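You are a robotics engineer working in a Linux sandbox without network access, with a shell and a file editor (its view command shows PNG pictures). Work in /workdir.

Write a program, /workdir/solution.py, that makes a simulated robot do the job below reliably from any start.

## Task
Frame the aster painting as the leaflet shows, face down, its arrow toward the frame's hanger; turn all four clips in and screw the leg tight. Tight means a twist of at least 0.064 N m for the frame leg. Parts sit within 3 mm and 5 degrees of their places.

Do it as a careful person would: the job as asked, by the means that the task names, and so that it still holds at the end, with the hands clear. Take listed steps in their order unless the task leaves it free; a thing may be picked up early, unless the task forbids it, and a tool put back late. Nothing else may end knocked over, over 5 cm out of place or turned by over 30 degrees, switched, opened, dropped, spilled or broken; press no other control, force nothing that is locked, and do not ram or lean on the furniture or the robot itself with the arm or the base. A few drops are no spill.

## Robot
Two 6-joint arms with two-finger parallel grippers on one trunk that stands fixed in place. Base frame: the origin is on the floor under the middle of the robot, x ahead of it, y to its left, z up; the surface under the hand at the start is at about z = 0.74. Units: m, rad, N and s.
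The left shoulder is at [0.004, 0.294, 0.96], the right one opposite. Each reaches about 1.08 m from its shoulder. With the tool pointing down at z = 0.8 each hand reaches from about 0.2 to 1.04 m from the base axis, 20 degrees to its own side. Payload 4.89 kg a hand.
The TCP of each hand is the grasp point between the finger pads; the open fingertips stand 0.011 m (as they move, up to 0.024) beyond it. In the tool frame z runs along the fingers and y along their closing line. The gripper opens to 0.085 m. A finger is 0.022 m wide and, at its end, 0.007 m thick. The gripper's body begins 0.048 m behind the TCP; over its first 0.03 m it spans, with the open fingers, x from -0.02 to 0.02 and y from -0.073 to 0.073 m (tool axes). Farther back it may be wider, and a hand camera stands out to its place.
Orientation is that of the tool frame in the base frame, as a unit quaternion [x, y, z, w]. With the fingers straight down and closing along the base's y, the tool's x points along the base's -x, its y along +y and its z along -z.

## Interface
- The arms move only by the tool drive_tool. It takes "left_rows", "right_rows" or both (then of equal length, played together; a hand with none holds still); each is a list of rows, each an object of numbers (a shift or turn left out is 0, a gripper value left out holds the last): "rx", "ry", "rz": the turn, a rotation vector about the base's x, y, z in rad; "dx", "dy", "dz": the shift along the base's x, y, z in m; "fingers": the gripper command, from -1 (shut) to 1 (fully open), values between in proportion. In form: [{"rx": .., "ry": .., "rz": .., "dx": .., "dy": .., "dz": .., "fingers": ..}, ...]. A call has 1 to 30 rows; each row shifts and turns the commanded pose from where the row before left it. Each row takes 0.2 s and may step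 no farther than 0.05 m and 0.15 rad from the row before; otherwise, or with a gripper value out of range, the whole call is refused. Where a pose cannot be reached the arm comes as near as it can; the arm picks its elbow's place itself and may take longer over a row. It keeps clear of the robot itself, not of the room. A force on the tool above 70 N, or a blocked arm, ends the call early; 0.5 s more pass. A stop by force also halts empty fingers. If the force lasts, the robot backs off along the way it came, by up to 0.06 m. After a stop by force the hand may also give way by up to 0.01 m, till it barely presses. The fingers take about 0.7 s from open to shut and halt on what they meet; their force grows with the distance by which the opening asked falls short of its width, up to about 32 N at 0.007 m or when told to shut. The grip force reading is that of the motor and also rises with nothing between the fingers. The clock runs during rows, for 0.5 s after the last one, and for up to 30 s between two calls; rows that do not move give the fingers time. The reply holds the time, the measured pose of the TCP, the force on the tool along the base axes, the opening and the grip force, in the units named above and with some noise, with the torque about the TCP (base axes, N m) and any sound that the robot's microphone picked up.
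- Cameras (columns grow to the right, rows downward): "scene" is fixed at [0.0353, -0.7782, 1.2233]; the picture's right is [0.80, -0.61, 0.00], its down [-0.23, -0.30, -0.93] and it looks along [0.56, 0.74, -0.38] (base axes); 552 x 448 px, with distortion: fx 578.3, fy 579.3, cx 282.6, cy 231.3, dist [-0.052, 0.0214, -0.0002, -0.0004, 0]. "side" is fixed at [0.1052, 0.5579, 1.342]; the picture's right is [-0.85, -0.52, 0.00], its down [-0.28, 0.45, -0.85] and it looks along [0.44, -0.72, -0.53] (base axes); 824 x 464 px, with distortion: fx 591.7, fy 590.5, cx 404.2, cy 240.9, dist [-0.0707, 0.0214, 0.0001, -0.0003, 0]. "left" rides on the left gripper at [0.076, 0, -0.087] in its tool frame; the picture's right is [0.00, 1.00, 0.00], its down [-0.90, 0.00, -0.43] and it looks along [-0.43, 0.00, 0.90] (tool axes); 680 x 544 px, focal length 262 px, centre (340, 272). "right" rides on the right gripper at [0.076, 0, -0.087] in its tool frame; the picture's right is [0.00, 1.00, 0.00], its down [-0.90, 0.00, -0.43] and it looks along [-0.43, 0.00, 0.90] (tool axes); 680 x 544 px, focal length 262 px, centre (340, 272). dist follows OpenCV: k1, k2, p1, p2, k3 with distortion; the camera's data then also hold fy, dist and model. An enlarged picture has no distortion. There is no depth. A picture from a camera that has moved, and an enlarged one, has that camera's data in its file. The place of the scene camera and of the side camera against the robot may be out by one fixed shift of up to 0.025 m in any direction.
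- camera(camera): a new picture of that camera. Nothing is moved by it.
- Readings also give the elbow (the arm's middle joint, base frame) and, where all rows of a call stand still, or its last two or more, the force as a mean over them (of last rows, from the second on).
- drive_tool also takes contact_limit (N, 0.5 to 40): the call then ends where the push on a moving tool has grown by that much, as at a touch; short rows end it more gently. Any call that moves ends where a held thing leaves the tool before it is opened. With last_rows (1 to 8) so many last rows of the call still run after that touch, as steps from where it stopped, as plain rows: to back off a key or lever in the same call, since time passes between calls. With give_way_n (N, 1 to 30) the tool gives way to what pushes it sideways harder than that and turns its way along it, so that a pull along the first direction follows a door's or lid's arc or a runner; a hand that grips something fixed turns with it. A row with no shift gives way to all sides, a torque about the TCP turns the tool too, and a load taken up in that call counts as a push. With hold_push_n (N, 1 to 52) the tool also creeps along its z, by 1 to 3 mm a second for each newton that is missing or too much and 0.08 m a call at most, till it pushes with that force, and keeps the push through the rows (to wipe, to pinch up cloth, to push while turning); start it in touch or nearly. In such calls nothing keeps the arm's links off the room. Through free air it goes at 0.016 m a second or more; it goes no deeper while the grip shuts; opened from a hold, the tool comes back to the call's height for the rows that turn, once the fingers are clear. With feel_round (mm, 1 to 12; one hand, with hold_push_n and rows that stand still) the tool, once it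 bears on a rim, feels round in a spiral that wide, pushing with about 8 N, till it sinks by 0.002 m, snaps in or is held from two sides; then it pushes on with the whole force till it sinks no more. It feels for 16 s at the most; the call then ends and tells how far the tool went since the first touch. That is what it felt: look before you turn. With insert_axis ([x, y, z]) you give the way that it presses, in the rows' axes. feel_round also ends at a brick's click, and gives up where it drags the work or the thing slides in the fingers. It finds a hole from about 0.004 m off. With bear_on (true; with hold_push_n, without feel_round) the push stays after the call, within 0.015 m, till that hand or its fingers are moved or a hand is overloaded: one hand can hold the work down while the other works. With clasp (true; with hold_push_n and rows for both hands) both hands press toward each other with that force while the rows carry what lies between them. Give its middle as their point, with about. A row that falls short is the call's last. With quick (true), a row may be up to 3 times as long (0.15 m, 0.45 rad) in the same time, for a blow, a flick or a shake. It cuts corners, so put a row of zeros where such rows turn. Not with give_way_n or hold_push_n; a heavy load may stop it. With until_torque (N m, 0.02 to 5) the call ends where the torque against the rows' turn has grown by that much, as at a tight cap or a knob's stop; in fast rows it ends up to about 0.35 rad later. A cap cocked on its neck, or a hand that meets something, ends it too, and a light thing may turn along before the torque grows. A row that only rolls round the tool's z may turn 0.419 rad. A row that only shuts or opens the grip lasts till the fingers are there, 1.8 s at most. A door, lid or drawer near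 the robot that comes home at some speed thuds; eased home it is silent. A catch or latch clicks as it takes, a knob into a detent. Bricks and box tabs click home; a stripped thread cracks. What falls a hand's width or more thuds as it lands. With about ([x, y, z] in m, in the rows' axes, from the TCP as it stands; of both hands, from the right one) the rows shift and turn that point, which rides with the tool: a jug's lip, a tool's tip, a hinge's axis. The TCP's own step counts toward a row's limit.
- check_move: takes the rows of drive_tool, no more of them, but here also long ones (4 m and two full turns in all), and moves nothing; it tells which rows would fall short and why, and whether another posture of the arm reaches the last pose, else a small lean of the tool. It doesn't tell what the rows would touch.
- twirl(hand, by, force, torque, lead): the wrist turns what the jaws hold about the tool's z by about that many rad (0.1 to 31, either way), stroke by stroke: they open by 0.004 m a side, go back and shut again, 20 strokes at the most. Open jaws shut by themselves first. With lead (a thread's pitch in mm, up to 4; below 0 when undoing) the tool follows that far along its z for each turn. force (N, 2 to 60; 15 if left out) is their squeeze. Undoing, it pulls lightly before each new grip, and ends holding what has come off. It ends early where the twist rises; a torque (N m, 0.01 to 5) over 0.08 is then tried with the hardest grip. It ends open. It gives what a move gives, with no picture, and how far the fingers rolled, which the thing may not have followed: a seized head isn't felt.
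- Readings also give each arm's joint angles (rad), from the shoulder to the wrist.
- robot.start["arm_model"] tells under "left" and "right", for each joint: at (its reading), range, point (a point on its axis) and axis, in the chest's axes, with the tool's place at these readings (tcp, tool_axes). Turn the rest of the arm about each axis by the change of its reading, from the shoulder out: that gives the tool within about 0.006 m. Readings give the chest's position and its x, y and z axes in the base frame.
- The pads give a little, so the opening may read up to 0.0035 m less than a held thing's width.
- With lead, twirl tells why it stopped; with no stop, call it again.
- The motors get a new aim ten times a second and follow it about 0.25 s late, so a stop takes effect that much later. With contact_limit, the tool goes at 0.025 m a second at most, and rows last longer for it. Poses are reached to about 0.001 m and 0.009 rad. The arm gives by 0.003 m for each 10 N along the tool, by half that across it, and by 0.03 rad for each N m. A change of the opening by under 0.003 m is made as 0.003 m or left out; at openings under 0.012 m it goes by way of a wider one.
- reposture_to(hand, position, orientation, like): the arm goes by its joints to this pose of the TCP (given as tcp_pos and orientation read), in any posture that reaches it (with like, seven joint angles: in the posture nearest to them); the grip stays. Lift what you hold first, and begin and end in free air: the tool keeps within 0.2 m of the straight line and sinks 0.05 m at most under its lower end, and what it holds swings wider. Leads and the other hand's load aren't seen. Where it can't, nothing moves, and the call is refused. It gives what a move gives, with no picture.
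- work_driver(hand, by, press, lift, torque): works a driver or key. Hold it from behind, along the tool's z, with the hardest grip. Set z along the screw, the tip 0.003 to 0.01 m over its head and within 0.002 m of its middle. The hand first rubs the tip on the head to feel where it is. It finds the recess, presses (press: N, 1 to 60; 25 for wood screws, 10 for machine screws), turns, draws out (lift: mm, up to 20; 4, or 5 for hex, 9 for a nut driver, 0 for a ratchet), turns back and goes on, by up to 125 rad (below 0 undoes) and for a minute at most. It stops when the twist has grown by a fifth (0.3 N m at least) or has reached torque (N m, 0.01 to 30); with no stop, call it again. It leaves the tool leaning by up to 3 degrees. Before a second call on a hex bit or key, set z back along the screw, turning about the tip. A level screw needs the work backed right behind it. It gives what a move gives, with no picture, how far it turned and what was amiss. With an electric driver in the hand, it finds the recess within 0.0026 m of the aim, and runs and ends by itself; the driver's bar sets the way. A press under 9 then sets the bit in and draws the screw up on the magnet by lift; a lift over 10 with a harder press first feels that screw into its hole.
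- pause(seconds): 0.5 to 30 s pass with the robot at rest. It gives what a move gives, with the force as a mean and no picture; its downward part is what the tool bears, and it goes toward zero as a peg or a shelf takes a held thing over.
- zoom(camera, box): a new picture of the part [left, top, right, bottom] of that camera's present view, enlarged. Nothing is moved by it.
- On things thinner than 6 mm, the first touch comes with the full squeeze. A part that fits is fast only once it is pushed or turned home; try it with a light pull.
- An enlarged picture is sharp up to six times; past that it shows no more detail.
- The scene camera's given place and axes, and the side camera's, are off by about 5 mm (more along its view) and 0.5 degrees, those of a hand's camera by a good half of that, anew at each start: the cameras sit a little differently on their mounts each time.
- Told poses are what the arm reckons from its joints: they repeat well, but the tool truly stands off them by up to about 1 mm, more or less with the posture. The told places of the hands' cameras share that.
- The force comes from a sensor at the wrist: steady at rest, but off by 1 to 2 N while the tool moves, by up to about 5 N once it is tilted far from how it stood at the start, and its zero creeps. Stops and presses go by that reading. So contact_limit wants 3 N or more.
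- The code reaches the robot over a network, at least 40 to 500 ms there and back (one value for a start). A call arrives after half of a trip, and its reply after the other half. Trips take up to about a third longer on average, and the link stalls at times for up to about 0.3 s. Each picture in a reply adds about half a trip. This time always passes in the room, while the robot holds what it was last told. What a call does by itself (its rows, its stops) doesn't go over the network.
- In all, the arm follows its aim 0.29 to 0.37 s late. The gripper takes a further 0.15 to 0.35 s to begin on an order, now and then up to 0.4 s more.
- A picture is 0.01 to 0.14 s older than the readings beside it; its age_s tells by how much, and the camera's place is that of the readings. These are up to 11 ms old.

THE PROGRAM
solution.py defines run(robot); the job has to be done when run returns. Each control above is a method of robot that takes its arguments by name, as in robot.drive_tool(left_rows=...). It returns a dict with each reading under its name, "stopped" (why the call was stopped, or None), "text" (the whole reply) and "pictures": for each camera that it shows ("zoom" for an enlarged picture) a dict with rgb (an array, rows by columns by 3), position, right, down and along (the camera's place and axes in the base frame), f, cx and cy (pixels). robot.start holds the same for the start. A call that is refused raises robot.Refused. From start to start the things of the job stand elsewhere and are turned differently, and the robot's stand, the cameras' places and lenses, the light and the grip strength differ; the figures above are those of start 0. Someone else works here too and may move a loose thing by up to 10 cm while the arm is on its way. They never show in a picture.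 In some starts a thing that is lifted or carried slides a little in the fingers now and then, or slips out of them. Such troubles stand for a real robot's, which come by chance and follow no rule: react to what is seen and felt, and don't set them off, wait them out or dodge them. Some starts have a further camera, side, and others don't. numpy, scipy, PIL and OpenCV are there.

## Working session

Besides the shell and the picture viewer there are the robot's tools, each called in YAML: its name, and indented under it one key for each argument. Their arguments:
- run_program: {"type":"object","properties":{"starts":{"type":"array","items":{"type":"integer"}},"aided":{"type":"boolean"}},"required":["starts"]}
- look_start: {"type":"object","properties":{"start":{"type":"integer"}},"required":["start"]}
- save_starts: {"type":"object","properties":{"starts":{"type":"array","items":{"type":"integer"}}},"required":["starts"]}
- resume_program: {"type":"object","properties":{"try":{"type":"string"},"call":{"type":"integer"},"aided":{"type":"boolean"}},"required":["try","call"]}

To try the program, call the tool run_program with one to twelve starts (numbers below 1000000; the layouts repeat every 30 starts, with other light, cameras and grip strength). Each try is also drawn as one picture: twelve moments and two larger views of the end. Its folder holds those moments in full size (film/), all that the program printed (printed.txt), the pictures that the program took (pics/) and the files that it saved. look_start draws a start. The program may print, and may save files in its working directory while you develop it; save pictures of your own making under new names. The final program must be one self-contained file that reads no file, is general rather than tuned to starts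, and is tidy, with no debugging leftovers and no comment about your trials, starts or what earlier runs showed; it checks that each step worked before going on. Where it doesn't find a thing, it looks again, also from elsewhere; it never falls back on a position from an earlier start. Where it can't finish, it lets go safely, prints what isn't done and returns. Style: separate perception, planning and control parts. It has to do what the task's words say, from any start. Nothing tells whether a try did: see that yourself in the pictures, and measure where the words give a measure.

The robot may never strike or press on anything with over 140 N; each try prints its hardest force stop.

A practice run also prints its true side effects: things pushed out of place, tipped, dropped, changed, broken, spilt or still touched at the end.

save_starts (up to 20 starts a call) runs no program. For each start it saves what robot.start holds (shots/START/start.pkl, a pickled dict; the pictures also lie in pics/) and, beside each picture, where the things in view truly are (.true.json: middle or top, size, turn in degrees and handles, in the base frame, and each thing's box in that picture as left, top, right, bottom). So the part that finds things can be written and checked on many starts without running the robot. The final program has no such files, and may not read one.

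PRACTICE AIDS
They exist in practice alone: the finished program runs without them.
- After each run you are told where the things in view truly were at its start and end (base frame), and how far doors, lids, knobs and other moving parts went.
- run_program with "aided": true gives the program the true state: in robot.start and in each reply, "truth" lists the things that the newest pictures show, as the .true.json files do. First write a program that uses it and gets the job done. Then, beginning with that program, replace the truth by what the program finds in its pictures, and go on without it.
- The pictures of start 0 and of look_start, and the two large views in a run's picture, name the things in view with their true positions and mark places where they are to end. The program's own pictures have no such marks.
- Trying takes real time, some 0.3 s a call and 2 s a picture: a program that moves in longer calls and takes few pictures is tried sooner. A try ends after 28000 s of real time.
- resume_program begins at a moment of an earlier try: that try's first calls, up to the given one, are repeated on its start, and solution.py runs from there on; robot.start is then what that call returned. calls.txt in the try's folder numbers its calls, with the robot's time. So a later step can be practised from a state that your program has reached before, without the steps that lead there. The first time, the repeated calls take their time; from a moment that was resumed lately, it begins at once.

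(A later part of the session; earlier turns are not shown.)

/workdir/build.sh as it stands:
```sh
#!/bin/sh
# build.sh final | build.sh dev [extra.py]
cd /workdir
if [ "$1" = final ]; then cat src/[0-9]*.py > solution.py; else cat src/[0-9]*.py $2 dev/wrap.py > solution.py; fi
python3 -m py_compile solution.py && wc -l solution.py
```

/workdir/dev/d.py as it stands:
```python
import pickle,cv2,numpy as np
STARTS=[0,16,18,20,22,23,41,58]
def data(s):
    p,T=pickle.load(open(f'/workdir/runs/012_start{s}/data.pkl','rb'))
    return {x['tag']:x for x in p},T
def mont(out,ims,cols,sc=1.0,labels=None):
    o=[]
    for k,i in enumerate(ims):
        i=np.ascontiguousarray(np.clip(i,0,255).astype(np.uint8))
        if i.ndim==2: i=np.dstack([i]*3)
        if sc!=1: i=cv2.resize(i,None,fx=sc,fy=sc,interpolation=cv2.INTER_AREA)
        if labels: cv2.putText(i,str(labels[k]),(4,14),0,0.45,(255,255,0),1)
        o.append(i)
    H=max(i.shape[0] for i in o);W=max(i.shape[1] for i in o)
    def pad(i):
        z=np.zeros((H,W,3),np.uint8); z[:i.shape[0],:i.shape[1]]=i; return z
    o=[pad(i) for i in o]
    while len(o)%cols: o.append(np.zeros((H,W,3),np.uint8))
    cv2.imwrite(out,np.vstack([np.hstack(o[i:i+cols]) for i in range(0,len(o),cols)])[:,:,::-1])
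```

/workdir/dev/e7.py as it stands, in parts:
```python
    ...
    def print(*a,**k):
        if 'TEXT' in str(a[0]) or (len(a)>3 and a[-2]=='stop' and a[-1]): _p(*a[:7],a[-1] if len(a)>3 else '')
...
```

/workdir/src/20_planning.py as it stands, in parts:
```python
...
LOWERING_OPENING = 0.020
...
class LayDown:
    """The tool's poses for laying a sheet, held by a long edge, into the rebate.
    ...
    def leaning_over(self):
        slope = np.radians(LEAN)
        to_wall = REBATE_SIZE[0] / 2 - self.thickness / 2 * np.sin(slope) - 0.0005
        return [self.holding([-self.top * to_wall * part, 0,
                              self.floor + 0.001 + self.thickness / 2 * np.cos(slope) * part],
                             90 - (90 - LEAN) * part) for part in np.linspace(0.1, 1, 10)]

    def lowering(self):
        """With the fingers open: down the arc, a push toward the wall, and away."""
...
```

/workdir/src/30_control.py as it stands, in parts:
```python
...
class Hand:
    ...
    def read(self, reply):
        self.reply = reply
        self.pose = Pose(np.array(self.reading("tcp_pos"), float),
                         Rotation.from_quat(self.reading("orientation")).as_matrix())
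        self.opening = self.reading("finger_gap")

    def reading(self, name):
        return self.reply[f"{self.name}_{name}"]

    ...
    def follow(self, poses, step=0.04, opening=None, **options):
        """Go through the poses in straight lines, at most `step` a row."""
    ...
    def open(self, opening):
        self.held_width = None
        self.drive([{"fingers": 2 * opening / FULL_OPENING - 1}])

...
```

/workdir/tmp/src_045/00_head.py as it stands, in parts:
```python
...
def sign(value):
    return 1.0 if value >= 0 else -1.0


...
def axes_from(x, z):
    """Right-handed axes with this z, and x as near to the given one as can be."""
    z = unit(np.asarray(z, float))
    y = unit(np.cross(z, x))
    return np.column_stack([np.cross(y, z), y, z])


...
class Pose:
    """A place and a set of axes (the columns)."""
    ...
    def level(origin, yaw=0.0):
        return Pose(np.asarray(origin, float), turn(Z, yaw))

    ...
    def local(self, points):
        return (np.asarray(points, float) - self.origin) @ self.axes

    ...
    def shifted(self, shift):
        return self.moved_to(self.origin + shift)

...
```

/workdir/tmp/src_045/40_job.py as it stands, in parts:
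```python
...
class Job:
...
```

resume_program:
  try: "046_start441"
  call: 261
  aided: true

```text
start 441: the program ran to its end; ended at 686 s after 40 calls; force stops 0; side effects: frame leg is still touched; picture: runs/047_start441/film.png
truly, at the start (base frame, m): acrylic pane middle [0.295, -0.225, 0.799], turned -90.0 degrees; window mount middle [0.43, 0.255, 0.799], turned -90.0 degrees; aster painting middle [0.43, -0.225, 0.799], turned -90.0 degrees; frame backboard middle [0.291, 0.255, 0.799], turned -90.0 degrees; frame leg middle [0.26, -0.055, 0.788], turned -90.0 degrees; picture frame leaflet middle [0.674, 0.105, 0.873], turned -101.0 degrees; left turn clip middle [0.402, 0.098, 0.767], turned to 0.0 degrees (shut 0.0, open 90.0); far turn clip middle [0.458, 0.047, 0.767], turned to 0.0 degrees (shut 0.0, open 90.0); picture frame middle [0.4, 0.015, 0.757], turned -90.0 degrees; picture frame drawing board middle [0.37, 0.015, 0.75], turned -90.0 degrees
truly, at the end (base frame, m): acrylic pane middle [0.398, 0.013, 0.755], turned -92.0 degrees; window mount middle [0.399, 0.013, 0.757], turned -92.0 degrees; aster painting middle [0.398, 0.013, 0.759], turned -92.0 degrees; frame backboard middle [0.399, 0.013, 0.764], turned -93.0 degrees; frame leg middle [0.425, 0.012, 0.797], turned -70.0 degrees; picture frame middle [0.399, 0.013, 0.757], turned -92.0 degrees; far turn clip middle [0.448, 0.053, 0.767], turned to 90.0 degrees (shut 0.0, open 90.0); right turn clip middle [0.404, -0.06, 0.767], turned to 89.6 degrees (shut 0.0, open 90.0); picture frame drawing board middle [0.37, 0.015, 0.75], turned -90.0 degrees; left turn clip middle [0.393, 0.086, 0.767], turned to 89.9 degrees (shut 0.0, open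 90.0); near turn clip middle [0.35, -0.023, 0.767], turned to 90.3 degrees (shut 0.0, open 90.0); picture frame leaflet middle [0.674, 0.105, 0.873], turned -101.0 degrees
truly, parts that move: left turn clip turns from 0 (shut) to 90 (open) degrees: 0 at the start, 0 to 89.9 on the way, 89.9 at the end; far turn clip turns from 0 (shut) to 90 (open) degrees: 0 at the start, 0 to 90 on the way, 90 at the end; near turn clip turns from 0 (shut) to 90 (open) degrees: 0 at the start, 0 to 90.3 on the way, 90.3 at the end; right turn clip turns from 0 (shut) to 90 (open) degrees: 0 at the start, 0 to 89.6 on the way, 89.6 at the end
0 hand 179.9 Mz 0.0 leg -69.0
3 hand 177.3 Mz 0.18 leg -69.0
6 hand 174.2 Mz 0.17 leg -69.0
9 hand 170.9 Mz 0.2 leg -69.0
12 hand 167.5 Mz 0.15 leg -69.0
15 hand 165.1 Mz 0.12 leg -69.0
18 hand 161.7 Mz 0.1 leg -69.0
21 hand 159.0 Mz 0.15 leg -69.0
24 hand 155.8 Mz 0.18 leg -69.0
27 hand 153.1 Mz 0.18 leg -70.0
30 hand 149.8 Mz 0.2 leg -70.0
33 hand 147.1 Mz 0.16 leg -70.0
```

```bash
cd /workdir && ./build.sh final && cp solution.py tmp/solution_048.py
```

```text
1394 solution.py
```

run_program:
  starts: [613,614,615,616,617,618,619,620,621,622,623,624]

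```text
start 613: the program ran to its end; ended at 711 s after 275 calls; force stops 0; side effects: none; picture: runs/048_start613/film.png
truly, at the start (base frame, m): acrylic pane middle [0.345, -0.225, 0.799], turned -90.0 degrees; window mount middle [0.48, 0.255, 0.799], turned -90.0 degrees; aster painting middle [0.48, -0.225, 0.799], turned -90.0 degrees; frame backboard middle [0.341, 0.255, 0.799], turned -90.0 degrees; frame leg middle [0.31, -0.055, 0.788], turned -90.0 degrees; picture frame leaflet middle [0.699, 0.122, 0.873], turned -91.0 degrees; right turn clip middle [0.448, -0.068, 0.767], turned to 0.0 degrees (shut 0.0, open 90.0); light switch rocker middle [1.036, 0.35, 1.143], turned to 7.0 degrees (shut -7.0, open 7.0); far turn clip middle [0.508, 0.047, 0.767], turned to 0.0 degrees (shut 0.0, open 90.0); left turn clip middle [0.452, 0.098, 0.767], turned to 0.0 degrees (shut 0.0, open 90.0); near turn clip middle [0.392, -0.033, 0.767], turned to 0.0 degrees (shut 0.0, open 90.0); picture frame middle [0.45, 0.015, 0.757], turned -90.0 degrees; picture frame drawing board middle [0.42, 0.015, 0.75], turned -90.0 degrees
truly, at the end (base frame, m): acrylic pane middle [0.448, 0.014, 0.755], turned -90.0 degrees; window mount middle [0.449, 0.014, 0.757], turned -91.0 degrees; aster painting middle [0.45, 0.014, 0.759], turned -91.0 degrees; frame backboard middle [0.449, 0.014, 0.764], turned -91.0 degrees; frame leg middle [0.475, 0.014, 0.797], turned -91.0 degrees; left turn clip middle [0.442, 0.087, 0.767], turned to 90.0 degrees (shut 0.0, open 90.0); right turn clip middle [0.457, -0.058, 0.767], turned to 89.7 degrees (shut 0.0, open 90.0); near turn clip middle [0.402, -0.024, 0.767], turned to 89.7 degrees (shut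 0.0, open 90.0); far turn clip middle [0.497, 0.056, 0.767], turned to 89.2 degrees (shut 0.0, open 90.0); picture frame leaflet middle [0.699, 0.122, 0.873], turned -91.0 degrees
truly, parts that move: right turn clip turns from 0 (shut) to 90 (open) degrees: 0 at the start, 0 to 89.7 on the way, 89.7 at the end; light switch rocker turns from -7 (shut) to 7 (open) degrees: 7 at the start, 7 to 7 on the way, 7 at the end; far turn clip turns from 0 (shut) to 90 (open) degrees: 0 at the start, 0 to 89.2 on the way, 89.2 at the end; left turn clip turns from 0 (shut) to 90 (open) degrees: 0 at the start, 0 to 90 on the way, 90 at the end; near turn clip turns from 0 (shut) to 90 (open) degrees: 0 at the start, 0 to 89.7 on the way, 89.7 at the end
The leg has taken a twist of 0.12 N m.
The painting is framed, the clips are turned in and the leg is tight.

start 614: the program ran to its end; ended at 657 s after 255 calls; force stops 0; side effects: none; picture: runs/048_start614/film.png
truly, at the start (base frame, m): acrylic pane middle [0.345, -0.325, 0.799], turned -90.0 degrees; window mount middle [0.48, 0.155, 0.799], turned -90.0 degrees; aster painting middle [0.48, -0.325, 0.799], turned -90.0 degrees; frame backboard middle [0.341, 0.155, 0.799], turned -90.0 degrees; frame leg middle [0.31, -0.155, 0.788], turned -90.0 degrees; left turn clip middle [0.452, -0.002, 0.767], turned to 0.0 degrees (shut 0.0, open 90.0); far turn clip middle [0.508, -0.053, 0.767], turned to 0.0 degrees (shut 0.0, open 90.0); picture frame middle [0.45, -0.085, 0.757], turned -90.0 degrees; picture frame drawing board middle [0.42, -0.085, 0.75], turned -90.0 degrees; picture frame leaflet middle [0.734, -0.173, 0.873], turned -95.0 degrees; near turn clip middle [0.392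, -0.133, 0.767], turned to 0.0 degrees (shut 0.0, open 90.0); right turn clip middle [0.448, -0.168, 0.767], turned to 0.0 degrees (shut 0.0, open 90.0)
truly, at the end (base frame, m): acrylic pane middle [0.449, -0.081, 0.755], turned -91.0 degrees; window mount middle [0.449, -0.08, 0.757], turned -91.0 degrees; aster painting middle [0.449, -0.081, 0.759], turned -91.0 degrees; frame backboard middle [0.45, -0.08, 0.764], turned -92.0 degrees; frame leg middle [0.476, -0.081, 0.797], turned -92.0 degrees; left turn clip middle [0.443, -0.008, 0.767], turned to 90.0 degrees (shut 0.0, open 90.0); right turn clip middle [0.456, -0.153, 0.767], turned to 89.9 degrees (shut 0.0, open 90.0); near turn clip middle [0.402, -0.118, 0.767], turned to 90.1 degrees (shut 0.0, open 90.0); far turn clip middle [0.498, -0.039, 0.767], turned to 90.2 degrees (shut 0.0, open 90.0)
truly, parts that move: left turn clip turns from 0 (shut) to 90 (open) degrees: 0 at the start, 0 to 90 on the way, 90 at the end; far turn clip turns from 0 (shut) to 90 (open) degrees: 0 at the start, 0 to 90.2 on the way, 90.2 at the end; near turn clip turns from 0 (shut) to 90 (open) degrees: 0 at the start, 0 to 90.1 on the way, 90.1 at the end; right turn clip turns from 0 (shut) to 90 (open) degrees: 0 at the start, 0 to 89.9 on the way, 89.9 at the end
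The leg has taken a twist of 0.12 N m.
The painting is framed, the clips are turned in and the leg is tight.

start 615: the program ran to its end; ended at 740 s after 275 calls; force stops 0; side effects: none; picture: runs/048_start615/film.png
truly, at the start (base frame, m): acrylic pane middle [0.295, -0.175, 0.799], turned -90.0 degrees; window mount middle [0.43, 0.305, 0.799], turned -90.0 degrees; aster painting middle [0.43, -0.175, 0.799], turned -90.0 degrees; frame backboard middle [0.291, 0.305, 0.799], turned -90.0 degrees; frame leg middle [0.26, -0.005, 0.788], turned -90.0 degrees; right turn clip middle [0.398, -0.018, 0.767], turned to 0.0 degrees (shut 0.0, open 90.0); picture frame leaflet middle [0.688, 0.095, 0.873], turned -97.0 degrees; left turn clip middle [0.402, 0.148, 0.767], turned to 0.0 degrees (shut 0.0, open 90.0); far turn clip middle [0.458, 0.097, 0.767], turned to 0.0 degrees (shut 0.0, open 90.0); near turn clip middle [0.342, 0.017, 0.767], turned to 0.0 degrees (shut 0.0, open 90.0); picture frame middle [0.4, 0.065, 0.757], turned -90.0 degrees; picture frame drawing board middle [0.37, 0.065, 0.75], turned -90.0 degrees
truly, at the end (base frame, m): acrylic pane middle [0.396, 0.063, 0.755], turned -91.0 degrees; window mount middle [0.397, 0.063, 0.757], turned -91.0 degrees; aster painting middle [0.397, 0.063, 0.759], turned -91.0 degrees; frame backboard middle [0.396, 0.063, 0.764], turned -91.0 degrees; frame leg middle [0.422, 0.063, 0.797], turned -93.0 degrees; left turn clip middle [0.389, 0.136, 0.767], turned to 89.8 degrees (shut 0.0, open 90.0); right turn clip middle [0.404, -0.01, 0.767], turned to 91.7 degrees (shut 0.0, open 90.0); near turn clip middle [0.348, 0.026, 0.767], turned to 90.2 degrees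 (shut 0.0, open 90.0); far turn clip middle [0.444, 0.104, 0.767], turned to 90.0 degrees (shut 0.0, open 90.0)
truly, parts that move: right turn clip turns from 0 (shut) to 90 (open) degrees: 0 at the start, 0 to 91.7 on the way, 91.7 at the end; left turn clip turns from 0 (shut) to 90 (open) degrees: 0 at the start, 0 to 89.8 on the way, 89.8 at the end; far turn clip turns from 0 (shut) to 90 (open) degrees: 0 at the start, 0 to 90 on the way, 90 at the end; near turn clip turns from 0 (shut) to 90 (open) degrees: 0 at the start, 0 to 90.3 on the way, 90.2 at the end
The leg has taken a twist of 0.12 N m.
The painting is framed, the clips are turned in and the leg is tight.

start 616: the program ran to its end; ended at 730 s after 279 calls; force stops 0; side effects: none; picture: runs/048_start616/film.png
truly, at the start (base frame, m): acrylic pane middle [0.295, -0.175, 0.799], turned -90.0 degrees; window mount middle [0.43, 0.305, 0.799], turned -90.0 degrees; aster painting middle [0.43, -0.175, 0.799], turned -90.0 degrees; frame backboard middle [0.291, 0.305, 0.799], turned -90.0 degrees; frame leg middle [0.26, -0.005, 0.788], turned -90.0 degrees; picture frame leaflet middle [0.693, 0.04, 0.873], turned -92.0 degrees; right turn clip middle [0.398, -0.018, 0.767], turned to 0.0 degrees (shut 0.0, open 90.0); near turn clip middle [0.342, 0.017, 0.767], turned to 0.0 degrees (shut 0.0, open 90.0); far turn clip middle [0.458, 0.097, 0.767], turned to 0.0 degrees (shut 0.0, open 90.0); picture frame middle [0.4, 0.065, 0.757], turned -90.0 degrees; picture frame drawing board middle [0.37, 0.065, 0.75], turned -90.0 degrees
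truly, at the end (base frame, m): acrylic pane middle [0.4, 0.063, 0.755], turned -90.0 degrees; window mount middle [0.401, 0.062, 0.757], turned -90.0 degrees; aster painting middle [0.4, 0.062, 0.759], turned -90.0 degrees; frame backboard middle [0.4, 0.063, 0.764], turned -90.0 degrees; frame leg middle [0.426, 0.063, 0.797], turned -91.0 degrees; left turn clip middle [0.392, 0.135, 0.767], turned to 90.0 degrees (shut 0.0, open 90.0); right turn clip middle [0.408, -0.01, 0.767], turned to 89.9 degrees (shut 0.0, open 90.0); near turn clip middle [0.353, 0.025, 0.767], turned to 90.1 degrees (shut 0.0, open 90.0); far turn clip middle [0.447, 0.105, 0.767], turned to 89.7 degrees (shut 0.0, open 90.0)
truly, parts that move: right turn clip turns from 0 (shut) to 90 (open) degrees: 0 at the start, 0 to 89.9 on the way, 89.9 at the end; near turn clip turns from 0 (shut) to 90 (open) degrees: 0 at the start, 0 to 90.1 on the way, 90.1 at the end; far turn clip turns from 0 (shut) to 90 (open) degrees: 0 at the start, 0 to 89.7 on the way, 89.7 at the end; left turn clip turns from 0 (shut) to 90 (open) degrees: 0 at the start, 0 to 90 on the way, 90 at the end
The leg has taken a twist of 0.12 N m.
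The painting is framed, the clips are turned in and the leg is tight.

start 617: the program ran to its end; ended at 674 s after 255 calls; force stops 0; side effects: none; picture: runs/048_start617/film.png
truly, at the start (base frame, m): acrylic pane middle [0.345, -0.225, 0.799], turned -90.0 degrees; window mount middle [0.48, 0.255, 0.799], turned -90.0 degrees; aster painting middle [0.48, -0.225, 0.799], turned -90.0 degrees; frame backboard middle [0.341, 0.255, 0.799], turned -90.0 degrees; frame leg middle [0.31, -0.055, 0.788], turned -90.0 degrees; left turn clip middle [0.452, 0.098, 0.767], turned to 0.0 degrees (shut 0.0, open 90.0); far turn clip middle [0.508, 0.047, 0.767], turned to 0.0 degrees (shut 0.0, open 90.0); picture frame leaflet middle [0.719, -0.052, 0.873], turned -86.0 degrees; picture frame middle [0.45, 0.015, 0.757], turned -90.0 degrees; picture frame drawing board middle [0.42, 0.015, 0.75], turned -90.0 degrees; near turn clip middle [0.392, -0.033, 0.767], turned to 0.0 degrees (shut 0.0, open 90.0); right turn clip middle [0.448, -0.068, 0.767], turned to 0.0 degrees (shut 0.0, open 90.0)
truly, at the end (base frame, m): acrylic pane middle [0.452, 0.017, 0.755], turned -89.0 degrees; window mount middle [0.451, 0.017, 0.757], turned -89.0 degrees; aster painting middle [0.451, 0.016, 0.759], turned -89.0 degrees; frame backboard middle [0.452, 0.016, 0.764], turned -89.0 degrees; frame leg middle [0.478, 0.016, 0.797], turned -90.0 degrees; left turn clip middle [0.442, 0.089, 0.767], turned to 90.3 degrees (shut 0.0, open 90.0); right turn clip middle [0.46, -0.056, 0.767], turned to 90.8 degrees (shut 0.0, open 90.0); near turn clip middle [0.404, -0.023, 0.767], turned to 89.7 degrees (shut 0.0, open 90.0); far turn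 clip middle [0.498, 0.059, 0.767], turned to 90.1 degrees (shut 0.0, open 90.0)
truly, parts that move: left turn clip turns from 0 (shut) to 90 (open) degrees: 0 at the start, 0 to 90.3 on the way, 90.3 at the end; far turn clip turns from 0 (shut) to 90 (open) degrees: 0 at the start, 0 to 90.1 on the way, 90.1 at the end; near turn clip turns from 0 (shut) to 90 (open) degrees: 0 at the start, 0 to 89.8 on the way, 89.7 at the end; right turn clip turns from 0 (shut) to 90 (open) degrees: 0 at the start, 0 to 90.9 on the way, 90.8 at the end
The leg has taken a twist of 0.12 N m.
The painting is framed, the clips are turned in and the leg is tight.

start 618: the program ran to its end; ended at 767 s after 256 calls; force stops 0; side effects: none; picture: runs/048_start618/film.png
truly, at the start (base frame, m): acrylic pane middle [0.295, -0.275, 0.799], turned -90.0 degrees; window mount middle [0.43, 0.205, 0.799], turned -90.0 degrees; aster painting middle [0.43, -0.275, 0.799], turned -90.0 degrees; frame backboard middle [0.291, 0.205, 0.799], turned -90.0 degrees; frame leg middle [0.26, -0.105, 0.788], turned -90.0 degrees; picture frame leaflet middle [0.681, -0.089, 0.873], turned -85.0 degrees; far turn clip middle [0.458, -0.003, 0.767], turned to 0.0 degrees (shut 0.0, open 90.0); left turn clip middle [0.402, 0.048, 0.767], turned to 0.0 degrees (shut 0.0, open 90.0); right turn clip middle [0.398, -0.118, 0.767], turned to 0.0 degrees (shut 0.0, open 90.0); picture frame middle [0.4, -0.035, 0.757], turned -90.0 degrees; light switch rocker middle [0.985, 0.3, 1.143], turned to 7.0 degrees (shut -7.0, open 7.0); picture frame drawing board middle [0.37, -0.035, 0.75], turned -90.0 degrees; near turn clip middle [0.342, -0.083, 0.767], turned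 to 0.0 degrees (shut 0.0, open 90.0)
truly, at the end (base frame, m): acrylic pane middle [0.399, -0.033, 0.755], turned -90.0 degrees; window mount middle [0.399, -0.033, 0.757], turned -91.0 degrees; aster painting middle [0.399, -0.033, 0.759], turned -91.0 degrees; frame backboard middle [0.399, -0.033, 0.764], turned -91.0 degrees; frame leg middle [0.425, -0.033, 0.797], turned -93.0 degrees; left turn clip middle [0.392, 0.039, 0.767], turned to 89.7 degrees (shut 0.0, open 90.0); right turn clip middle [0.407, -0.106, 0.767], turned to 91.6 degrees (shut 0.0, open 90.0); near turn clip middle [0.351, -0.071, 0.767], turned to 89.6 degrees (shut 0.0, open 90.0); far turn clip middle [0.447, 0.009, 0.767], turned to 90.0 degrees (shut 0.0, open 90.0)
truly, parts that move: far turn clip turns from 0 (shut) to 90 (open) degrees: 0 at the start, 0 to 90 on the way, 90 at the end; left turn clip turns from 0 (shut) to 90 (open) degrees: 0 at the start, 0 to 89.7 on the way, 89.7 at the end; right turn clip turns from 0 (shut) to 90 (open) degrees: 0 at the start, 0 to 91.6 on the way, 91.6 at the end; light switch rocker turns from -7 (shut) to 7 (open) degrees: 7 at the start, 7 to 7 on the way, 7 at the end; near turn clip turns from 0 (shut) to 90 (open) degrees: 0 at the start, 0 to 89.7 on the way, 89.6 at the end
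The leg has taken a twist of 0.12 N m.
The painting is framed, the clips are turned in and the leg is tight.

start 619: the program ran to its end; ended at 719 s after 275 calls; force stops 0; side effects: none; picture: runs/048_start619/film.png
truly, at the start (base frame, m): acrylic pane middle [0.295, -0.275, 0.799], turned -90.0 degrees; window mount middle [0.43, 0.205, 0.799], turned -90.0 degrees; aster painting middle [0.43, -0.275, 0.799], turned -90.0 degrees; frame backboard middle [0.291, 0.205, 0.799], turned -90.0 degrees; frame leg middle [0.26, -0.105, 0.788], turned -90.0 degrees; picture frame leaflet middle [0.677, -0.024, 0.873], turned -89.0 degrees; left turn clip middle [0.402, 0.048, 0.767], turned to 0.0 degrees (shut 0.0, open 90.0); far turn clip middle [0.458, -0.003, 0.767], turned to 0.0 degrees (shut 0.0, open 90.0); light switch rocker middle [0.986, 0.3, 1.143], turned to 7.0 degrees (shut -7.0, open 7.0); right turn clip middle [0.398, -0.118, 0.767], turned to 0.0 degrees (shut 0.0, open 90.0); picture frame middle [0.4, -0.035, 0.757], turned -90.0 degrees
truly, at the end (base frame, m): acrylic pane middle [0.399, -0.031, 0.755], turned -91.0 degrees; window mount middle [0.399, -0.031, 0.757], turned -91.0 degrees; aster painting middle [0.399, -0.032, 0.759], turned -91.0 degrees; frame backboard middle [0.4, -0.032, 0.764], turned -91.0 degrees; frame leg middle [0.426, -0.032, 0.797], turned -91.0 degrees; left turn clip middle [0.393, 0.041, 0.767], turned to 89.8 degrees (shut 0.0, open 90.0); right turn clip middle [0.406, -0.104, 0.767], turned to 89.4 degrees (shut 0.0, open 90.0); near turn clip middle [0.351, -0.069, 0.767], turned to 89.7 degrees (shut 0.0, open 90.0); far turn clip middle [0.448, 0.009, 0.767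], turned to 89.8 degrees (shut 0.0, open 90.0)
truly, parts that move: left turn clip turns from 0 (shut) to 90 (open) degrees: 0 at the start, 0 to 89.8 on the way, 89.8 at the end; far turn clip turns from 0 (shut) to 90 (open) degrees: 0 at the start, 0 to 89.8 on the way, 89.8 at the end; light switch rocker turns from -7 (shut) to 7 (open) degrees: 7 at the start, 7 to 7 on the way, 7 at the end; right turn clip turns from 0 (shut) to 90 (open) degrees: 0 at the start, 0 to 89.4 on the way, 89.4 at the end; near turn clip turns from 0 (shut) to 90 (open) degrees: 0 at the start, 0 to 89.7 on the way, 89.7 at the end
The leg has taken a twist of 0.12 N m.
The painting is framed, the clips are turned in and the leg is tight.

start 620: the program ran to its end; ended at 704 s after 276 calls; force stops 0; side effects: none; picture: runs/048_start620/film.png
truly, at the start (base frame, m): acrylic pane middle [0.295, -0.225, 0.799], turned -90.0 degrees; window mount middle [0.43, 0.255, 0.799], turned -90.0 degrees; aster painting middle [0.43, -0.225, 0.799], turned -90.0 degrees; frame backboard middle [0.291, 0.255, 0.799], turned -90.0 degrees; frame leg middle [0.26, -0.055, 0.788], turned -90.0 degrees; picture frame leaflet middle [0.662, 0.089, 0.873], turned -91.0 degrees; left turn clip middle [0.402, 0.098, 0.767], turned to 0.0 degrees (shut 0.0, open 90.0); far turn clip middle [0.458, 0.047, 0.767], turned to 0.0 degrees (shut 0.0, open 90.0); picture frame middle [0.4, 0.015, 0.757], turned -90.0 degrees; right turn clip middle [0.398, -0.068, 0.767], turned to 0.0 degrees (shut 0.0, open 90.0); picture frame drawing board middle [0.37, 0.015, 0.75], turned -90.0 degrees; near turn clip middle [0.342, -0.033, 0.767], turned to 0.0 degrees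 (shut 0.0, open 90.0)
truly, at the end (base frame, m): acrylic pane middle [0.395, 0.015, 0.755], turned -89.0 degrees; window mount middle [0.396, 0.015, 0.757], turned -89.0 degrees; aster painting middle [0.396, 0.015, 0.759], turned -89.0 degrees; frame backboard middle [0.396, 0.015, 0.764], turned -89.0 degrees; frame leg middle [0.422, 0.015, 0.797], turned -92.0 degrees; right turn clip middle [0.406, -0.058, 0.767], turned to 91.1 degrees (shut 0.0, open 90.0); left turn clip middle [0.386, 0.087, 0.767], turned to 90.1 degrees (shut 0.0, open 90.0); near turn clip middle [0.349, -0.024, 0.767], turned to 90.3 degrees (shut 0.0, open 90.0); far turn clip middle [0.443, 0.057, 0.767], turned to 89.6 degrees (shut 0.0, open 90.0)
truly, parts that move: left turn clip turns from 0 (shut) to 90 (open) degrees: 0 at the start, 0 to 90.1 on the way, 90.1 at the end; far turn clip turns from 0 (shut) to 90 (open) degrees: 0 at the start, 0 to 89.6 on the way, 89.6 at the end; right turn clip turns from 0 (shut) to 90 (open) degrees: 0 at the start, 0 to 91.1 on the way, 91.1 at the end; near turn clip turns from 0 (shut) to 90 (open) degrees: 0 at the start, 0 to 90.3 on the way, 90.3 at the end
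The leg has taken a twist of 0.12 N m.
The painting is framed, the clips are turned in and the leg is tight.

start 621: the program ran to its end; ended at 808 s after 279 calls; force stops 0; side effects: none; picture: runs/048_start621/film.png
truly, at the start (base frame, m): acrylic pane middle [0.295, -0.225, 0.799], turned -90.0 degrees; window mount middle [0.43, 0.255, 0.799], turned -90.0 degrees; aster painting middle [0.43, -0.225, 0.799], turned -90.0 degrees; frame backboard middle [0.291, 0.255, 0.799], turned -90.0 degrees; frame leg middle [0.26, -0.055, 0.788], turned -90.0 degrees; picture frame leaflet middle [0.674, 0.105, 0.873], turned -101.0 degrees; light switch rocker middle [0.986, 0.35, 1.143], turned to 7.0 degrees (shut -7.0, open 7.0); right turn clip middle [0.398, -0.068, 0.767], turned to 0.0 degrees (shut 0.0, open 90.0); far turn clip middle [0.458, 0.047, 0.767], turned to 0.0 degrees (shut 0.0, open 90.0); near turn clip middle [0.342, -0.033, 0.767], turned to 0.0 degrees (shut 0.0, open 90.0); picture frame middle [0.4, 0.015, 0.757], turned -90.0 degrees; picture frame drawing board middle [0.37, 0.015, 0.75], turned -90.0 degrees; left turn clip middle [0.402, 0.098, 0.767], turned to 0.0 degrees (shut 0.0, open 90.0)
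truly, at the end (base frame, m): acrylic pane middle [0.403, 0.015, 0.755], turned -90.0 degrees; window mount middle [0.403, 0.015, 0.757], turned -90.0 degrees; aster painting middle [0.403, 0.015, 0.759], turned -90.0 degrees; frame backboard middle [0.404, 0.015, 0.764], turned -90.0 degrees; frame leg middle [0.43, 0.015, 0.797], turned -93.0 degrees; left turn clip middle [0.395, 0.087, 0.767], turned to 89.6 degrees (shut 0.0, open 90.0); right turn clip middle [0.412, -0.058, 0.767], turned to 90.7 degrees (shut 0.0, open 90.0); near turn clip middle [0.356, -0.024, 0.767], turned to 89.4 degrees (shut 0.0, open 90.0); far turn clip middle [0.451, 0.057, 0.767], turned to 89.8 degrees (shut 0.0, open 90.0)
truly, parts that move: light switch rocker turns from -7 (shut) to 7 (open) degrees: 7 at the start, 7 to 7 on the way, 7 at the end; right turn clip turns from 0 (shut) to 90 (open) degrees: 0 at the start, 0 to 90.7 on the way, 90.7 at the end; far turn clip turns from 0 (shut) to 90 (open) degrees: 0 at the start, 0 to 89.8 on the way, 89.8 at the end; near turn clip turns from 0 (shut) to 90 (open) degrees: 0 at the start, 0 to 89.4 on the way, 89.4 at the end; left turn clip turns from 0 (shut) to 90 (open) degrees: 0 at the start, 0 to 89.6 on the way, 89.6 at the end
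The leg has taken a twist of 0.12 N m.
The painting is framed, the clips are turned in and the leg is tight.

start 622: the program ran to its end; ended at 780 s after 258 calls; force stops 0; side effects: none; picture: runs/048_start622/film.png
truly, at the start (base frame, m): acrylic pane middle [0.295, -0.225, 0.799], turned -90.0 degrees; window mount middle [0.43, 0.255, 0.799], turned -90.0 degrees; aster painting middle [0.43, -0.225, 0.799], turned -90.0 degrees; frame backboard middle [0.291, 0.255, 0.799], turned -90.0 degrees; frame leg middle [0.26, -0.055, 0.788], turned -90.0 degrees; picture frame leaflet middle [0.668, -0.063, 0.873], turned -92.0 degrees; right turn clip middle [0.398, -0.068, 0.767], turned to 0.0 degrees (shut 0.0, open 90.0); far turn clip middle [0.458, 0.047, 0.767], turned to 0.0 degrees (shut 0.0, open 90.0); picture frame middle [0.4, 0.015, 0.757], turned -90.0 degrees; near turn clip middle [0.342, -0.033, 0.767], turned to 0.0 degrees (shut 0.0, open 90.0); picture frame drawing board middle [0.37, 0.015, 0.75], turned -90.0 degrees
truly, at the end (base frame, m): acrylic pane middle [0.399, 0.02, 0.755], turned -91.0 degrees; window mount middle [0.4, 0.021, 0.757], turned -91.0 degrees; aster painting middle [0.4, 0.02, 0.759], turned -91.0 degrees; frame backboard middle [0.4, 0.021, 0.764], turned -91.0 degrees; frame leg middle [0.426, 0.02, 0.797], turned -92.0 degrees; left turn clip middle [0.393, 0.093, 0.767], turned to 90.1 degrees (shut 0.0, open 90.0); right turn clip middle [0.407, -0.052, 0.767], turned to 89.8 degrees (shut 0.0, open 90.0); near turn clip middle [0.352, -0.017, 0.767], turned to 90.0 degrees (shut 0.0, open 90.0); far turn clip middle [0.448, 0.062, 0.767], turned to 90.1 degrees (shut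 0.0, open 90.0)
truly, parts that move: right turn clip turns from 0 (shut) to 90 (open) degrees: 0 at the start, 0 to 89.8 on the way, 89.8 at the end; far turn clip turns from 0 (shut) to 90 (open) degrees: 0 at the start, 0 to 90.1 on the way, 90.1 at the end; near turn clip turns from 0 (shut) to 90 (open) degrees: 0 at the start, 0 to 90.1 on the way, 90 at the end; left turn clip turns from 0 (shut) to 90 (open) degrees: 0 at the start, 0 to 90.1 on the way, 90.1 at the end
The leg has taken a twist of 0.12 N m.
The painting is framed, the clips are turned in and the leg is tight.

start 623: the program ran to its end; ended at 727 s after 252 calls; force stops 0; side effects: none; picture: runs/048_start623/film.png
truly, at the start (base frame, m): acrylic pane middle [0.345, -0.225, 0.799], turned -90.0 degrees; window mount middle [0.48, 0.255, 0.799], turned -90.0 degrees; aster painting middle [0.48, -0.225, 0.799], turned -90.0 degrees; frame backboard middle [0.341, 0.255, 0.799], turned -90.0 degrees; frame leg middle [0.31, -0.055, 0.788], turned -90.0 degrees; left turn clip middle [0.452, 0.098, 0.767], turned to 0.0 degrees (shut 0.0, open 90.0); far turn clip middle [0.508, 0.047, 0.767], turned to 0.0 degrees (shut 0.0, open 90.0); right turn clip middle [0.448, -0.068, 0.767], turned to 0.0 degrees (shut 0.0, open 90.0); picture frame leaflet middle [0.727, 0.073, 0.873], turned -94.0 degrees; near turn clip middle [0.392, -0.033, 0.767], turned to 0.0 degrees (shut 0.0, open 90.0); picture frame middle [0.45, 0.015, 0.757], turned -90.0 degrees; picture frame drawing board middle [0.42, 0.015, 0.75], turned -90.0 degrees
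truly, at the end (base frame, m): acrylic pane middle [0.449, 0.016, 0.755], turned -92.0 degrees; window mount middle [0.449, 0.015, 0.757], turned -92.0 degrees; aster painting middle [0.45, 0.016, 0.759], turned -92.0 degrees; frame backboard middle [0.449, 0.015, 0.764], turned -92.0 degrees; frame leg middle [0.475, 0.014, 0.797], turned -92.0 degrees; left turn clip middle [0.443, 0.088, 0.767], turned to 90.1 degrees (shut 0.0, open 90.0); right turn clip middle [0.455, -0.057, 0.767], turned to 89.1 degrees (shut 0.0, open 90.0); near turn clip middle [0.401, -0.021, 0.767], turned to 90.3 degrees (shut 0.0, open 90.0); far turn clip middle [0.498, 0.056, 0.767], turned to 90.0 degrees (shut 0.0, open 90.0)
truly, parts that move: left turn clip turns from 0 (shut) to 90 (open) degrees: 0 at the start, 0 to 90.1 on the way, 90.1 at the end; far turn clip turns from 0 (shut) to 90 (open) degrees: 0 at the start, 0 to 90 on the way, 90 at the end; right turn clip turns from 0 (shut) to 90 (open) degrees: 0 at the start, 0 to 89.1 on the way, 89.1 at the end; near turn clip turns from 0 (shut) to 90 (open) degrees: 0 at the start, 0 to 90.3 on the way, 90.3 at the end
The leg has taken a twist of 0.12 N m.
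The painting is framed, the clips are turned in and the leg is tight.

start 624: the program ran to its end; ended at 661 s after 253 calls; force stops 0; side effects: none; picture: runs/048_start624/film.png
truly, at the start (base frame, m): acrylic pane middle [0.295, -0.225, 0.799], turned -90.0 degrees; window mount middle [0.43, 0.255, 0.799], turned -90.0 degrees; aster painting middle [0.43, -0.225, 0.799], turned -90.0 degrees; frame backboard middle [0.291, 0.255, 0.799], turned -90.0 degrees; frame leg middle [0.26, -0.055, 0.788], turned -90.0 degrees; picture frame leaflet middle [0.673, 0.066, 0.873], turned -95.0 degrees; left turn clip middle [0.402, 0.098, 0.767], turned to 0.0 degrees (shut 0.0, open 90.0); far turn clip middle [0.458, 0.047, 0.767], turned to 0.0 degrees (shut 0.0, open 90.0); picture frame middle [0.4, 0.015, 0.757], turned -90.0 degrees; picture frame drawing board middle [0.37, 0.015, 0.75], turned -90.0 degrees; right turn clip middle [0.398, -0.068, 0.767], turned to 0.0 degrees (shut 0.0, open 90.0)
truly, at the end (base frame, m): acrylic pane middle [0.401, 0.019, 0.755], turned -90.0 degrees; window mount middle [0.401, 0.018, 0.757], turned -90.0 degrees; aster painting middle [0.401, 0.017, 0.759], turned -90.0 degrees; frame backboard middle [0.401, 0.018, 0.764], turned -90.0 degrees; frame leg middle [0.427, 0.018, 0.797], turned -91.0 degrees; left turn clip middle [0.392, 0.09, 0.767], turned to 89.8 degrees (shut 0.0, open 90.0); right turn clip middle [0.41, -0.054, 0.767], turned to 90.7 degrees (shut 0.0, open 90.0); near turn clip middle [0.354, -0.02, 0.767], turned to 90.4 degrees (shut 0.0, open 90.0); far turn clip middle [0.448, 0.061, 0.767], turned to 89.9 degrees (shut 0.0, open 90.0)
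truly, parts that move: left turn clip turns from 0 (shut) to 90 (open) degrees: 0 at the start, 0 to 89.8 on the way, 89.8 at the end; far turn clip turns from 0 (shut) to 90 (open) degrees: 0 at the start, 0 to 89.9 on the way, 89.9 at the end; right turn clip turns from 0 (shut) to 90 (open) degrees: 0 at the start, 0 to 90.7 on the way, 90.7 at the end; near turn clip turns from 0 (shut) to 90 (open) degrees: 0 at the start, 0 to 90.4 on the way, 90.4 at the end
The leg has taken a twist of 0.12 N m.
The painting is framed, the clips are turned in and the leg is tight.
```

```bash
cd /workdir && for s in 613 614 615 616 619 620 621; do echo -n "$s: "; awk '{ if ($4=="camera") {printf "%d ", n; n=0} else n++ } END {print n}' runs/048_start$s/calls.txt | cut -d' ' -f20-; done
```

```text
613: 1 2 1 1 1 5 5 3 5 18 8 1 6 4 3 5 8 1 5 5 3 5 7 2 1 1 5 4 3 5 7 1 7 7 7 8 2 1 5 19
614: 1 2 1 1 1 6 4 3 5 9 1 5 4 3 5 8 1 6 4 3 5 7 2 1 1 5 4 3 5 7 1 7 7 7 7 2 1 6 18
615: 1 2 1 1 1 6 4 3 5 18 8 1 5 4 3 5 8 1 5 4 3 5 7 2 1 1 6 4 3 5 7 1 8 7 7 8 2 1 6 18
616: 1 2 1 1 1 6 4 3 5 18 8 1 7 4 3 5 8 1 5 5 3 5 7 2 1 1 7 4 3 5 7 1 7 7 7 9 2 1 5 19
619: 1 2 1 1 1 6 4 3 5 18 8 1 7 5 3 5 8 1 5 4 3 5 7 2 1 1 5 4 3 5 7 1 7 7 7 8 2 1 5 18
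620: 1 2 1 1 1 6 4 3 5 18 8 1 6 4 3 5 8 1 5 5 3 5 7 2 1 1 6 4 3 5 7 1 7 7 7 8 2 1 5 19
621: 1 2 1 1 1 6 4 3 5 18 8 1 5 4 3 5 8 1 6 5 3 5 7 2 1 1 8 5 3 5 7 1 8 7 7 8 2 1 5 18
```

```bash
cd /workdir && sed -n '58,82p' runs/048_start615/calls.txt | tr '\n' ';'; cat > dev/x_show.py <<'E'
def dev_run(robot):
    s = robot.start
    print([s[k] for k in ('right_tcp_pos', 'right_orientation', 'right_contact_force', 'right_finger_gap')])
    rep = robot.camera(camera='right')
    for t in rep.get('truth', []):
        if t['name'] in ('acrylic pane', 'picture frame'): print(t['name'], t['centre'], t.get('yaw'), t.get('tilt'), t.get('foot_top_z'))
E
cat > dev/t40.py <<'E'
from lib import *
import sys
ims=[]
for s in (613,615,616,619,620,621):
    calls=[l.split() for l in open(f'/workdir/runs/048_start{s}/calls.txt')]
    cams=[int(c[0]) for c in calls if c[-1]=='camera']
    fs=sorted(f for f in glob.glob(f'/workdir/runs/048_start{s}/pics/*.png') if '/000' not in f)
    assert len(fs)==len(cams)
    k=[i for i in range(len(cams)-1) if cams[i+1]-cams[i]>=18][0]
    im=cv2.imread(fs[k])[:,:,::-1]
    print(s,cams[k],fs[k])
    ims.append(cv2.resize(im[20:320,220:460],None,fx=1.8,fy=1.8,interpolation=cv2.INTER_CUBIC))
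cv2.imwrite('/workdir/tmp/m.png',np.vstack([np.hstack(ims[:3]),np.hstack(ims[3:])])[:,:,::-1])
E
cd dev && python3 t40.py
```

```text
58 122.1 s drive_tool;59 122.3 s camera;60 127.2 s drive_tool;61 130.5 s drive_tool;62 131.9 s drive_tool;63 133.6 s drive_tool;64 137.9 s drive_tool;65 139.2 s drive_tool;66 139.3 s camera;67 141.3 s drive_tool;68 148.2 s drive_tool;69 153.5 s drive_tool;70 155.2 s drive_tool;71 155.4 s camera;72 157.3 s drive_tool;73 160.8 s drive_tool;74 162.6 s drive_tool;75 162.8 s camera;76 166.2 s drive_tool;77 167.9 s drive_tool;78 173.7 s drive_tool;79 175.2 s drive_tool;80 177.7 s drive_tool;81 177.8 s camera;82 181.1 s drive_tool;613 81 /workdir/runs/048_start613/pics/103_right.png
615 81 /workdir/runs/048_start615/pics/104_right.png
616 81 /workdir/runs/048_start616/pics/103_right.png
619 81 /workdir/runs/048_start619/pics/104_right.png
620 81 /workdir/runs/048_start620/pics/103_right.png
621 81 /workdir/runs/048_start621/pics/105_right.png
```

View /workdir/tmp/m.png

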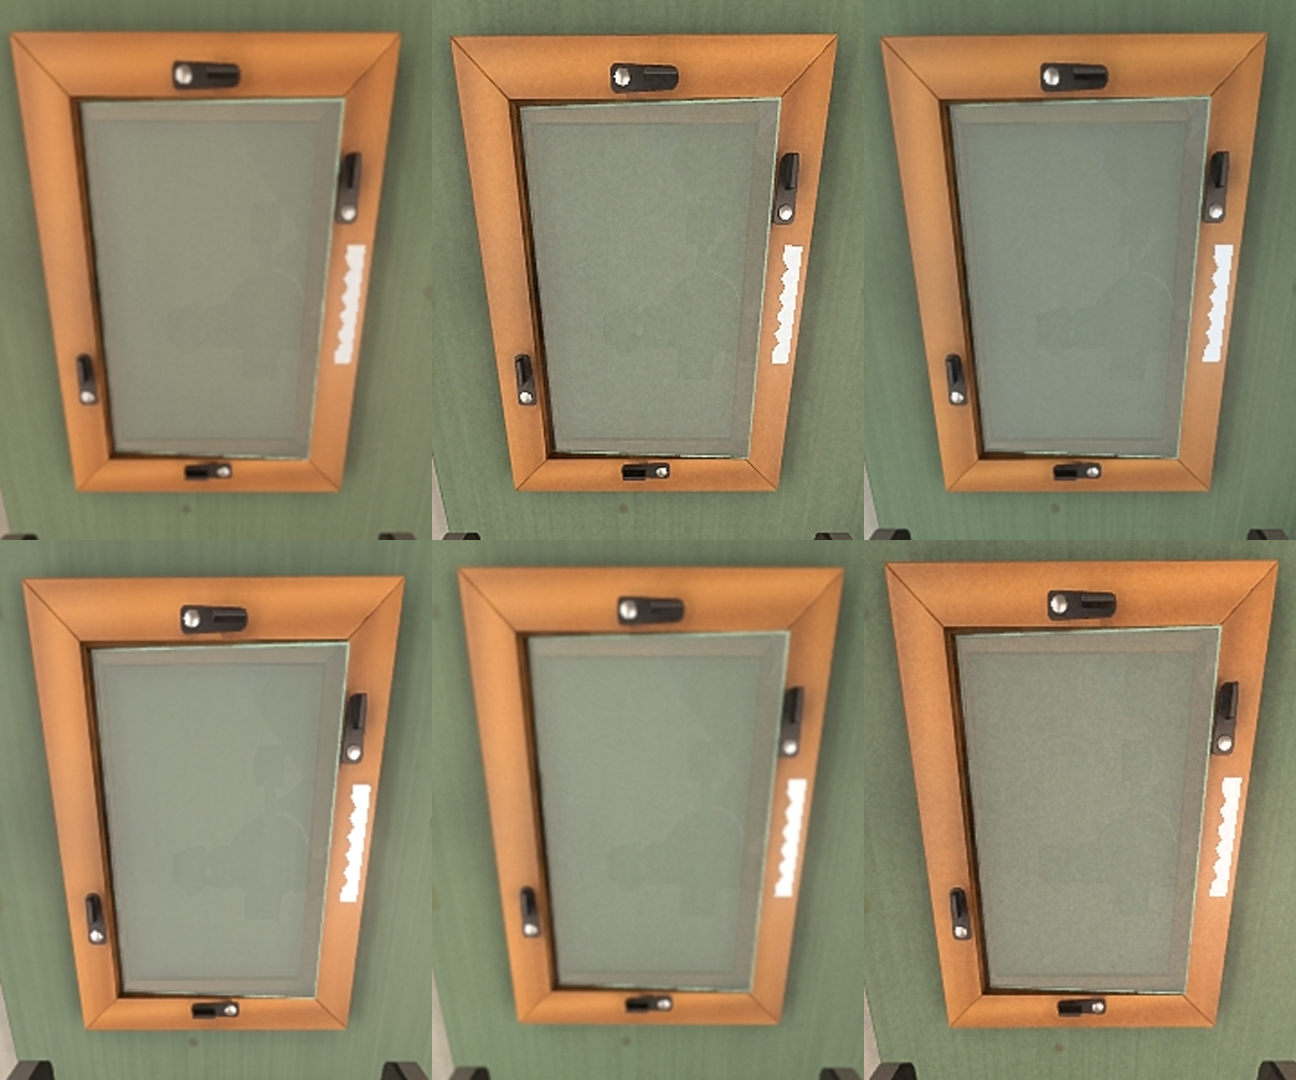

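```bash
cd /workdir && cat > dev/x_lower.py <<'E'
def dev_run(robot):
    job = Job(robot)
    hand = job.hands[1]
    T = {}
    def see():
        rep = robot.camera(camera='right')
        T.update({t['name']: t for t in rep['truth']})
        p, f = T['acrylic pane'], T['picture frame']
        return p, f
    p, f = see()
    frame = Pose.level([*f['centre'][:2], 0.7643], f['yaw'] + 90)
    c = np.array(p['centre'])
    along = -(hand.pose.origin - c) @ hand.pose.z
    plan = LayDown('pane', Pose(np.array([-along, frame.local(hand.pose.origin)[1], 0]), axes_from(Y * sign(hand.pose.x[1]), X)), frame)
    print('depth', round(plan.depth * 1e3, 1), 'err', ((plan.leaning_over()[-1].origin - hand.pose.origin) * 1e3).round(1))
    def show(tag):
        p, f = see()
        t = np.radians(p['tilt']); c = np.array(p['centre']) * 1e3
        print(tag, 'fr', f['centre'][0], 'tilt', p['tilt'], 'foot', round(c[0] + 51 * np.cos(t) - f['centre'][0] * 1e3, 1), round(c[2] - 51 * np.sin(t), 1), p['yaw'])
    show('lean')
    hand.open(LOWERING_OPENING); show('open')
    way = plan.lowering()
    for i in (0, 2, 4, 6, 8, 10, 12, 15, 19):
        hand.follow(way[i:i + 2] if i < 12 else way[i:i + 3] if i == 12 else way[i:i + 4] if i == 15 else way[i:]); show(i)
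E
./build.sh dev dev/x_lower.py
```

```text
1481 solution.py
```

resume_program:
  try: "048_start615"
  call: 76
  aided: true

```text
start 615: the program ran to its end; ended at 186 s after 22 calls; force stops 0; side effects: none; picture: runs/049_start615/film.png
truly, at the start (base frame, m): acrylic pane middle [0.295, -0.175, 0.799], turned -90.0 degrees; window mount middle [0.43, 0.305, 0.799], turned -90.0 degrees; aster painting middle [0.43, -0.175, 0.799], turned -90.0 degrees; frame backboard middle [0.291, 0.305, 0.799], turned -90.0 degrees; frame leg middle [0.26, -0.005, 0.788], turned -90.0 degrees; right turn clip middle [0.398, -0.018, 0.767], turned to 0.0 degrees (shut 0.0, open 90.0); picture frame leaflet middle [0.688, 0.095, 0.873], turned -97.0 degrees; left turn clip middle [0.402, 0.148, 0.767], turned to 0.0 degrees (shut 0.0, open 90.0); far turn clip middle [0.458, 0.097, 0.767], turned to 0.0 degrees (shut 0.0, open 90.0); near turn clip middle [0.342, 0.017, 0.767], turned to 0.0 degrees (shut 0.0, open 90.0); picture frame middle [0.4, 0.065, 0.757], turned -90.0 degrees; picture frame drawing board middle [0.37, 0.065, 0.75], turned -90.0 degrees
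truly, at the end (base frame, m): acrylic pane middle [0.4, 0.063, 0.755], turned -90.0 degrees; window mount middle [0.43, 0.305, 0.799], turned -90.0 degrees; aster painting middle [0.43, -0.175, 0.799], turned -90.0 degrees; frame backboard middle [0.29, 0.305, 0.799], turned -90.0 degrees; frame leg middle [0.26, -0.005, 0.788], turned -90.0 degrees; near turn clip middle [0.342, 0.015, 0.767], turned to 0.0 degrees (shut 0.0, open 90.0); picture frame drawing board middle [0.37, 0.065, 0.75], turned -90.0 degrees; picture frame middle [0.4, 0.063, 0.757], turned -90.0 degrees; right turn clip middle [0.398, -0.02, 0.767], turned to 0.0 degrees (shut 0.0, open 90.0); left turn clip middle [0.403, 0.146, 0.767], turned to 0.0 degrees (shut 0.0, open 90.0); far turn clip middle [0.458, 0.095, 0.767], turned to 0.0 degrees (shut 0.0, open 90.0); picture frame leaflet middle [0.688, 0.095, 0.873], turned -97.0 degrees
truly, parts that move: right turn clip turns from 0 (shut) to 90 (open) degrees: 0 at the start, 0 to 0 on the way, 0 at the end; left turn clip turns from 0 (shut) to 90 (open) degrees: 0 at the start, 0 to 0 on the way, 0 at the end; far turn clip turns from 0 (shut) to 90 (open) degrees: 0 at the start, 0 to 0 on the way, 0 at the end; near turn clip turns from 0 (shut) to 90 (open) degrees: 0 at the start, 0 to 0 on the way, 0 at the end
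depth 44.4 err [0.2 0.  1. ]
lean fr 0.4 tilt 60 foot 50.5 754.8 -90.0
open fr 0.4 tilt 55 foot 50.3 754.2 -90.0
0 fr 0.4 tilt 51 foot 49.1 754.4 -90.0
2 fr 0.4 tilt 45 foot 49.1 754.9 -90.0
4 fr 0.4 tilt 38 foot 48.2 754.6 -89.0
6 fr 0.4 tilt 31 foot 48.7 754.7 -89.0
8 fr 0.4 tilt 24 foot 48.6 755.3 -89.0
10 fr 0.4 tilt 17 foot 48.8 755.1 -90.0
12 fr 0.4 tilt 17 foot 50.8 755.1 -90.0
15 fr 0.4 tilt 12 foot 50.9 754.4 -90.0
19 fr 0.4 tilt 0 foot 51.0 755.0 -90.0
```

```bash
cd /workdir && python3 - <<'E'
s=open('dev/x_lower.py').read()
i=s.index("    for i in (0, 2")
s=s[:i]+'''    hand.follow(way[:12]); show('arc')
    end = way[11]
    for mm in (2, 4, 6):
        hand.follow([end.shifted(0.001 * mm * frame.x)], step=0.001); show(f'push{mm}'); print(hand.reading('contact_force'))
    hand.follow([end.shifted(-0.001 * mm * frame.x) for mm in range(-4, 18, 2)]); show('away')
'''
open('dev/x_lower.py','w').write(s)
E
./build.sh dev dev/x_lower.py; for s in 620 621; do sed -n '75,78p' runs/048_start$s/calls.txt | tr '\n' ';'; done
```

```text
1484 solution.py
75 154.5 s camera;76 157.7 s drive_tool;77 159.1 s drive_tool;78 164.9 s drive_tool;75 183.2 s camera;76 186.9 s drive_tool;77 188.6 s drive_tool;78 194.7 s drive_tool;
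```

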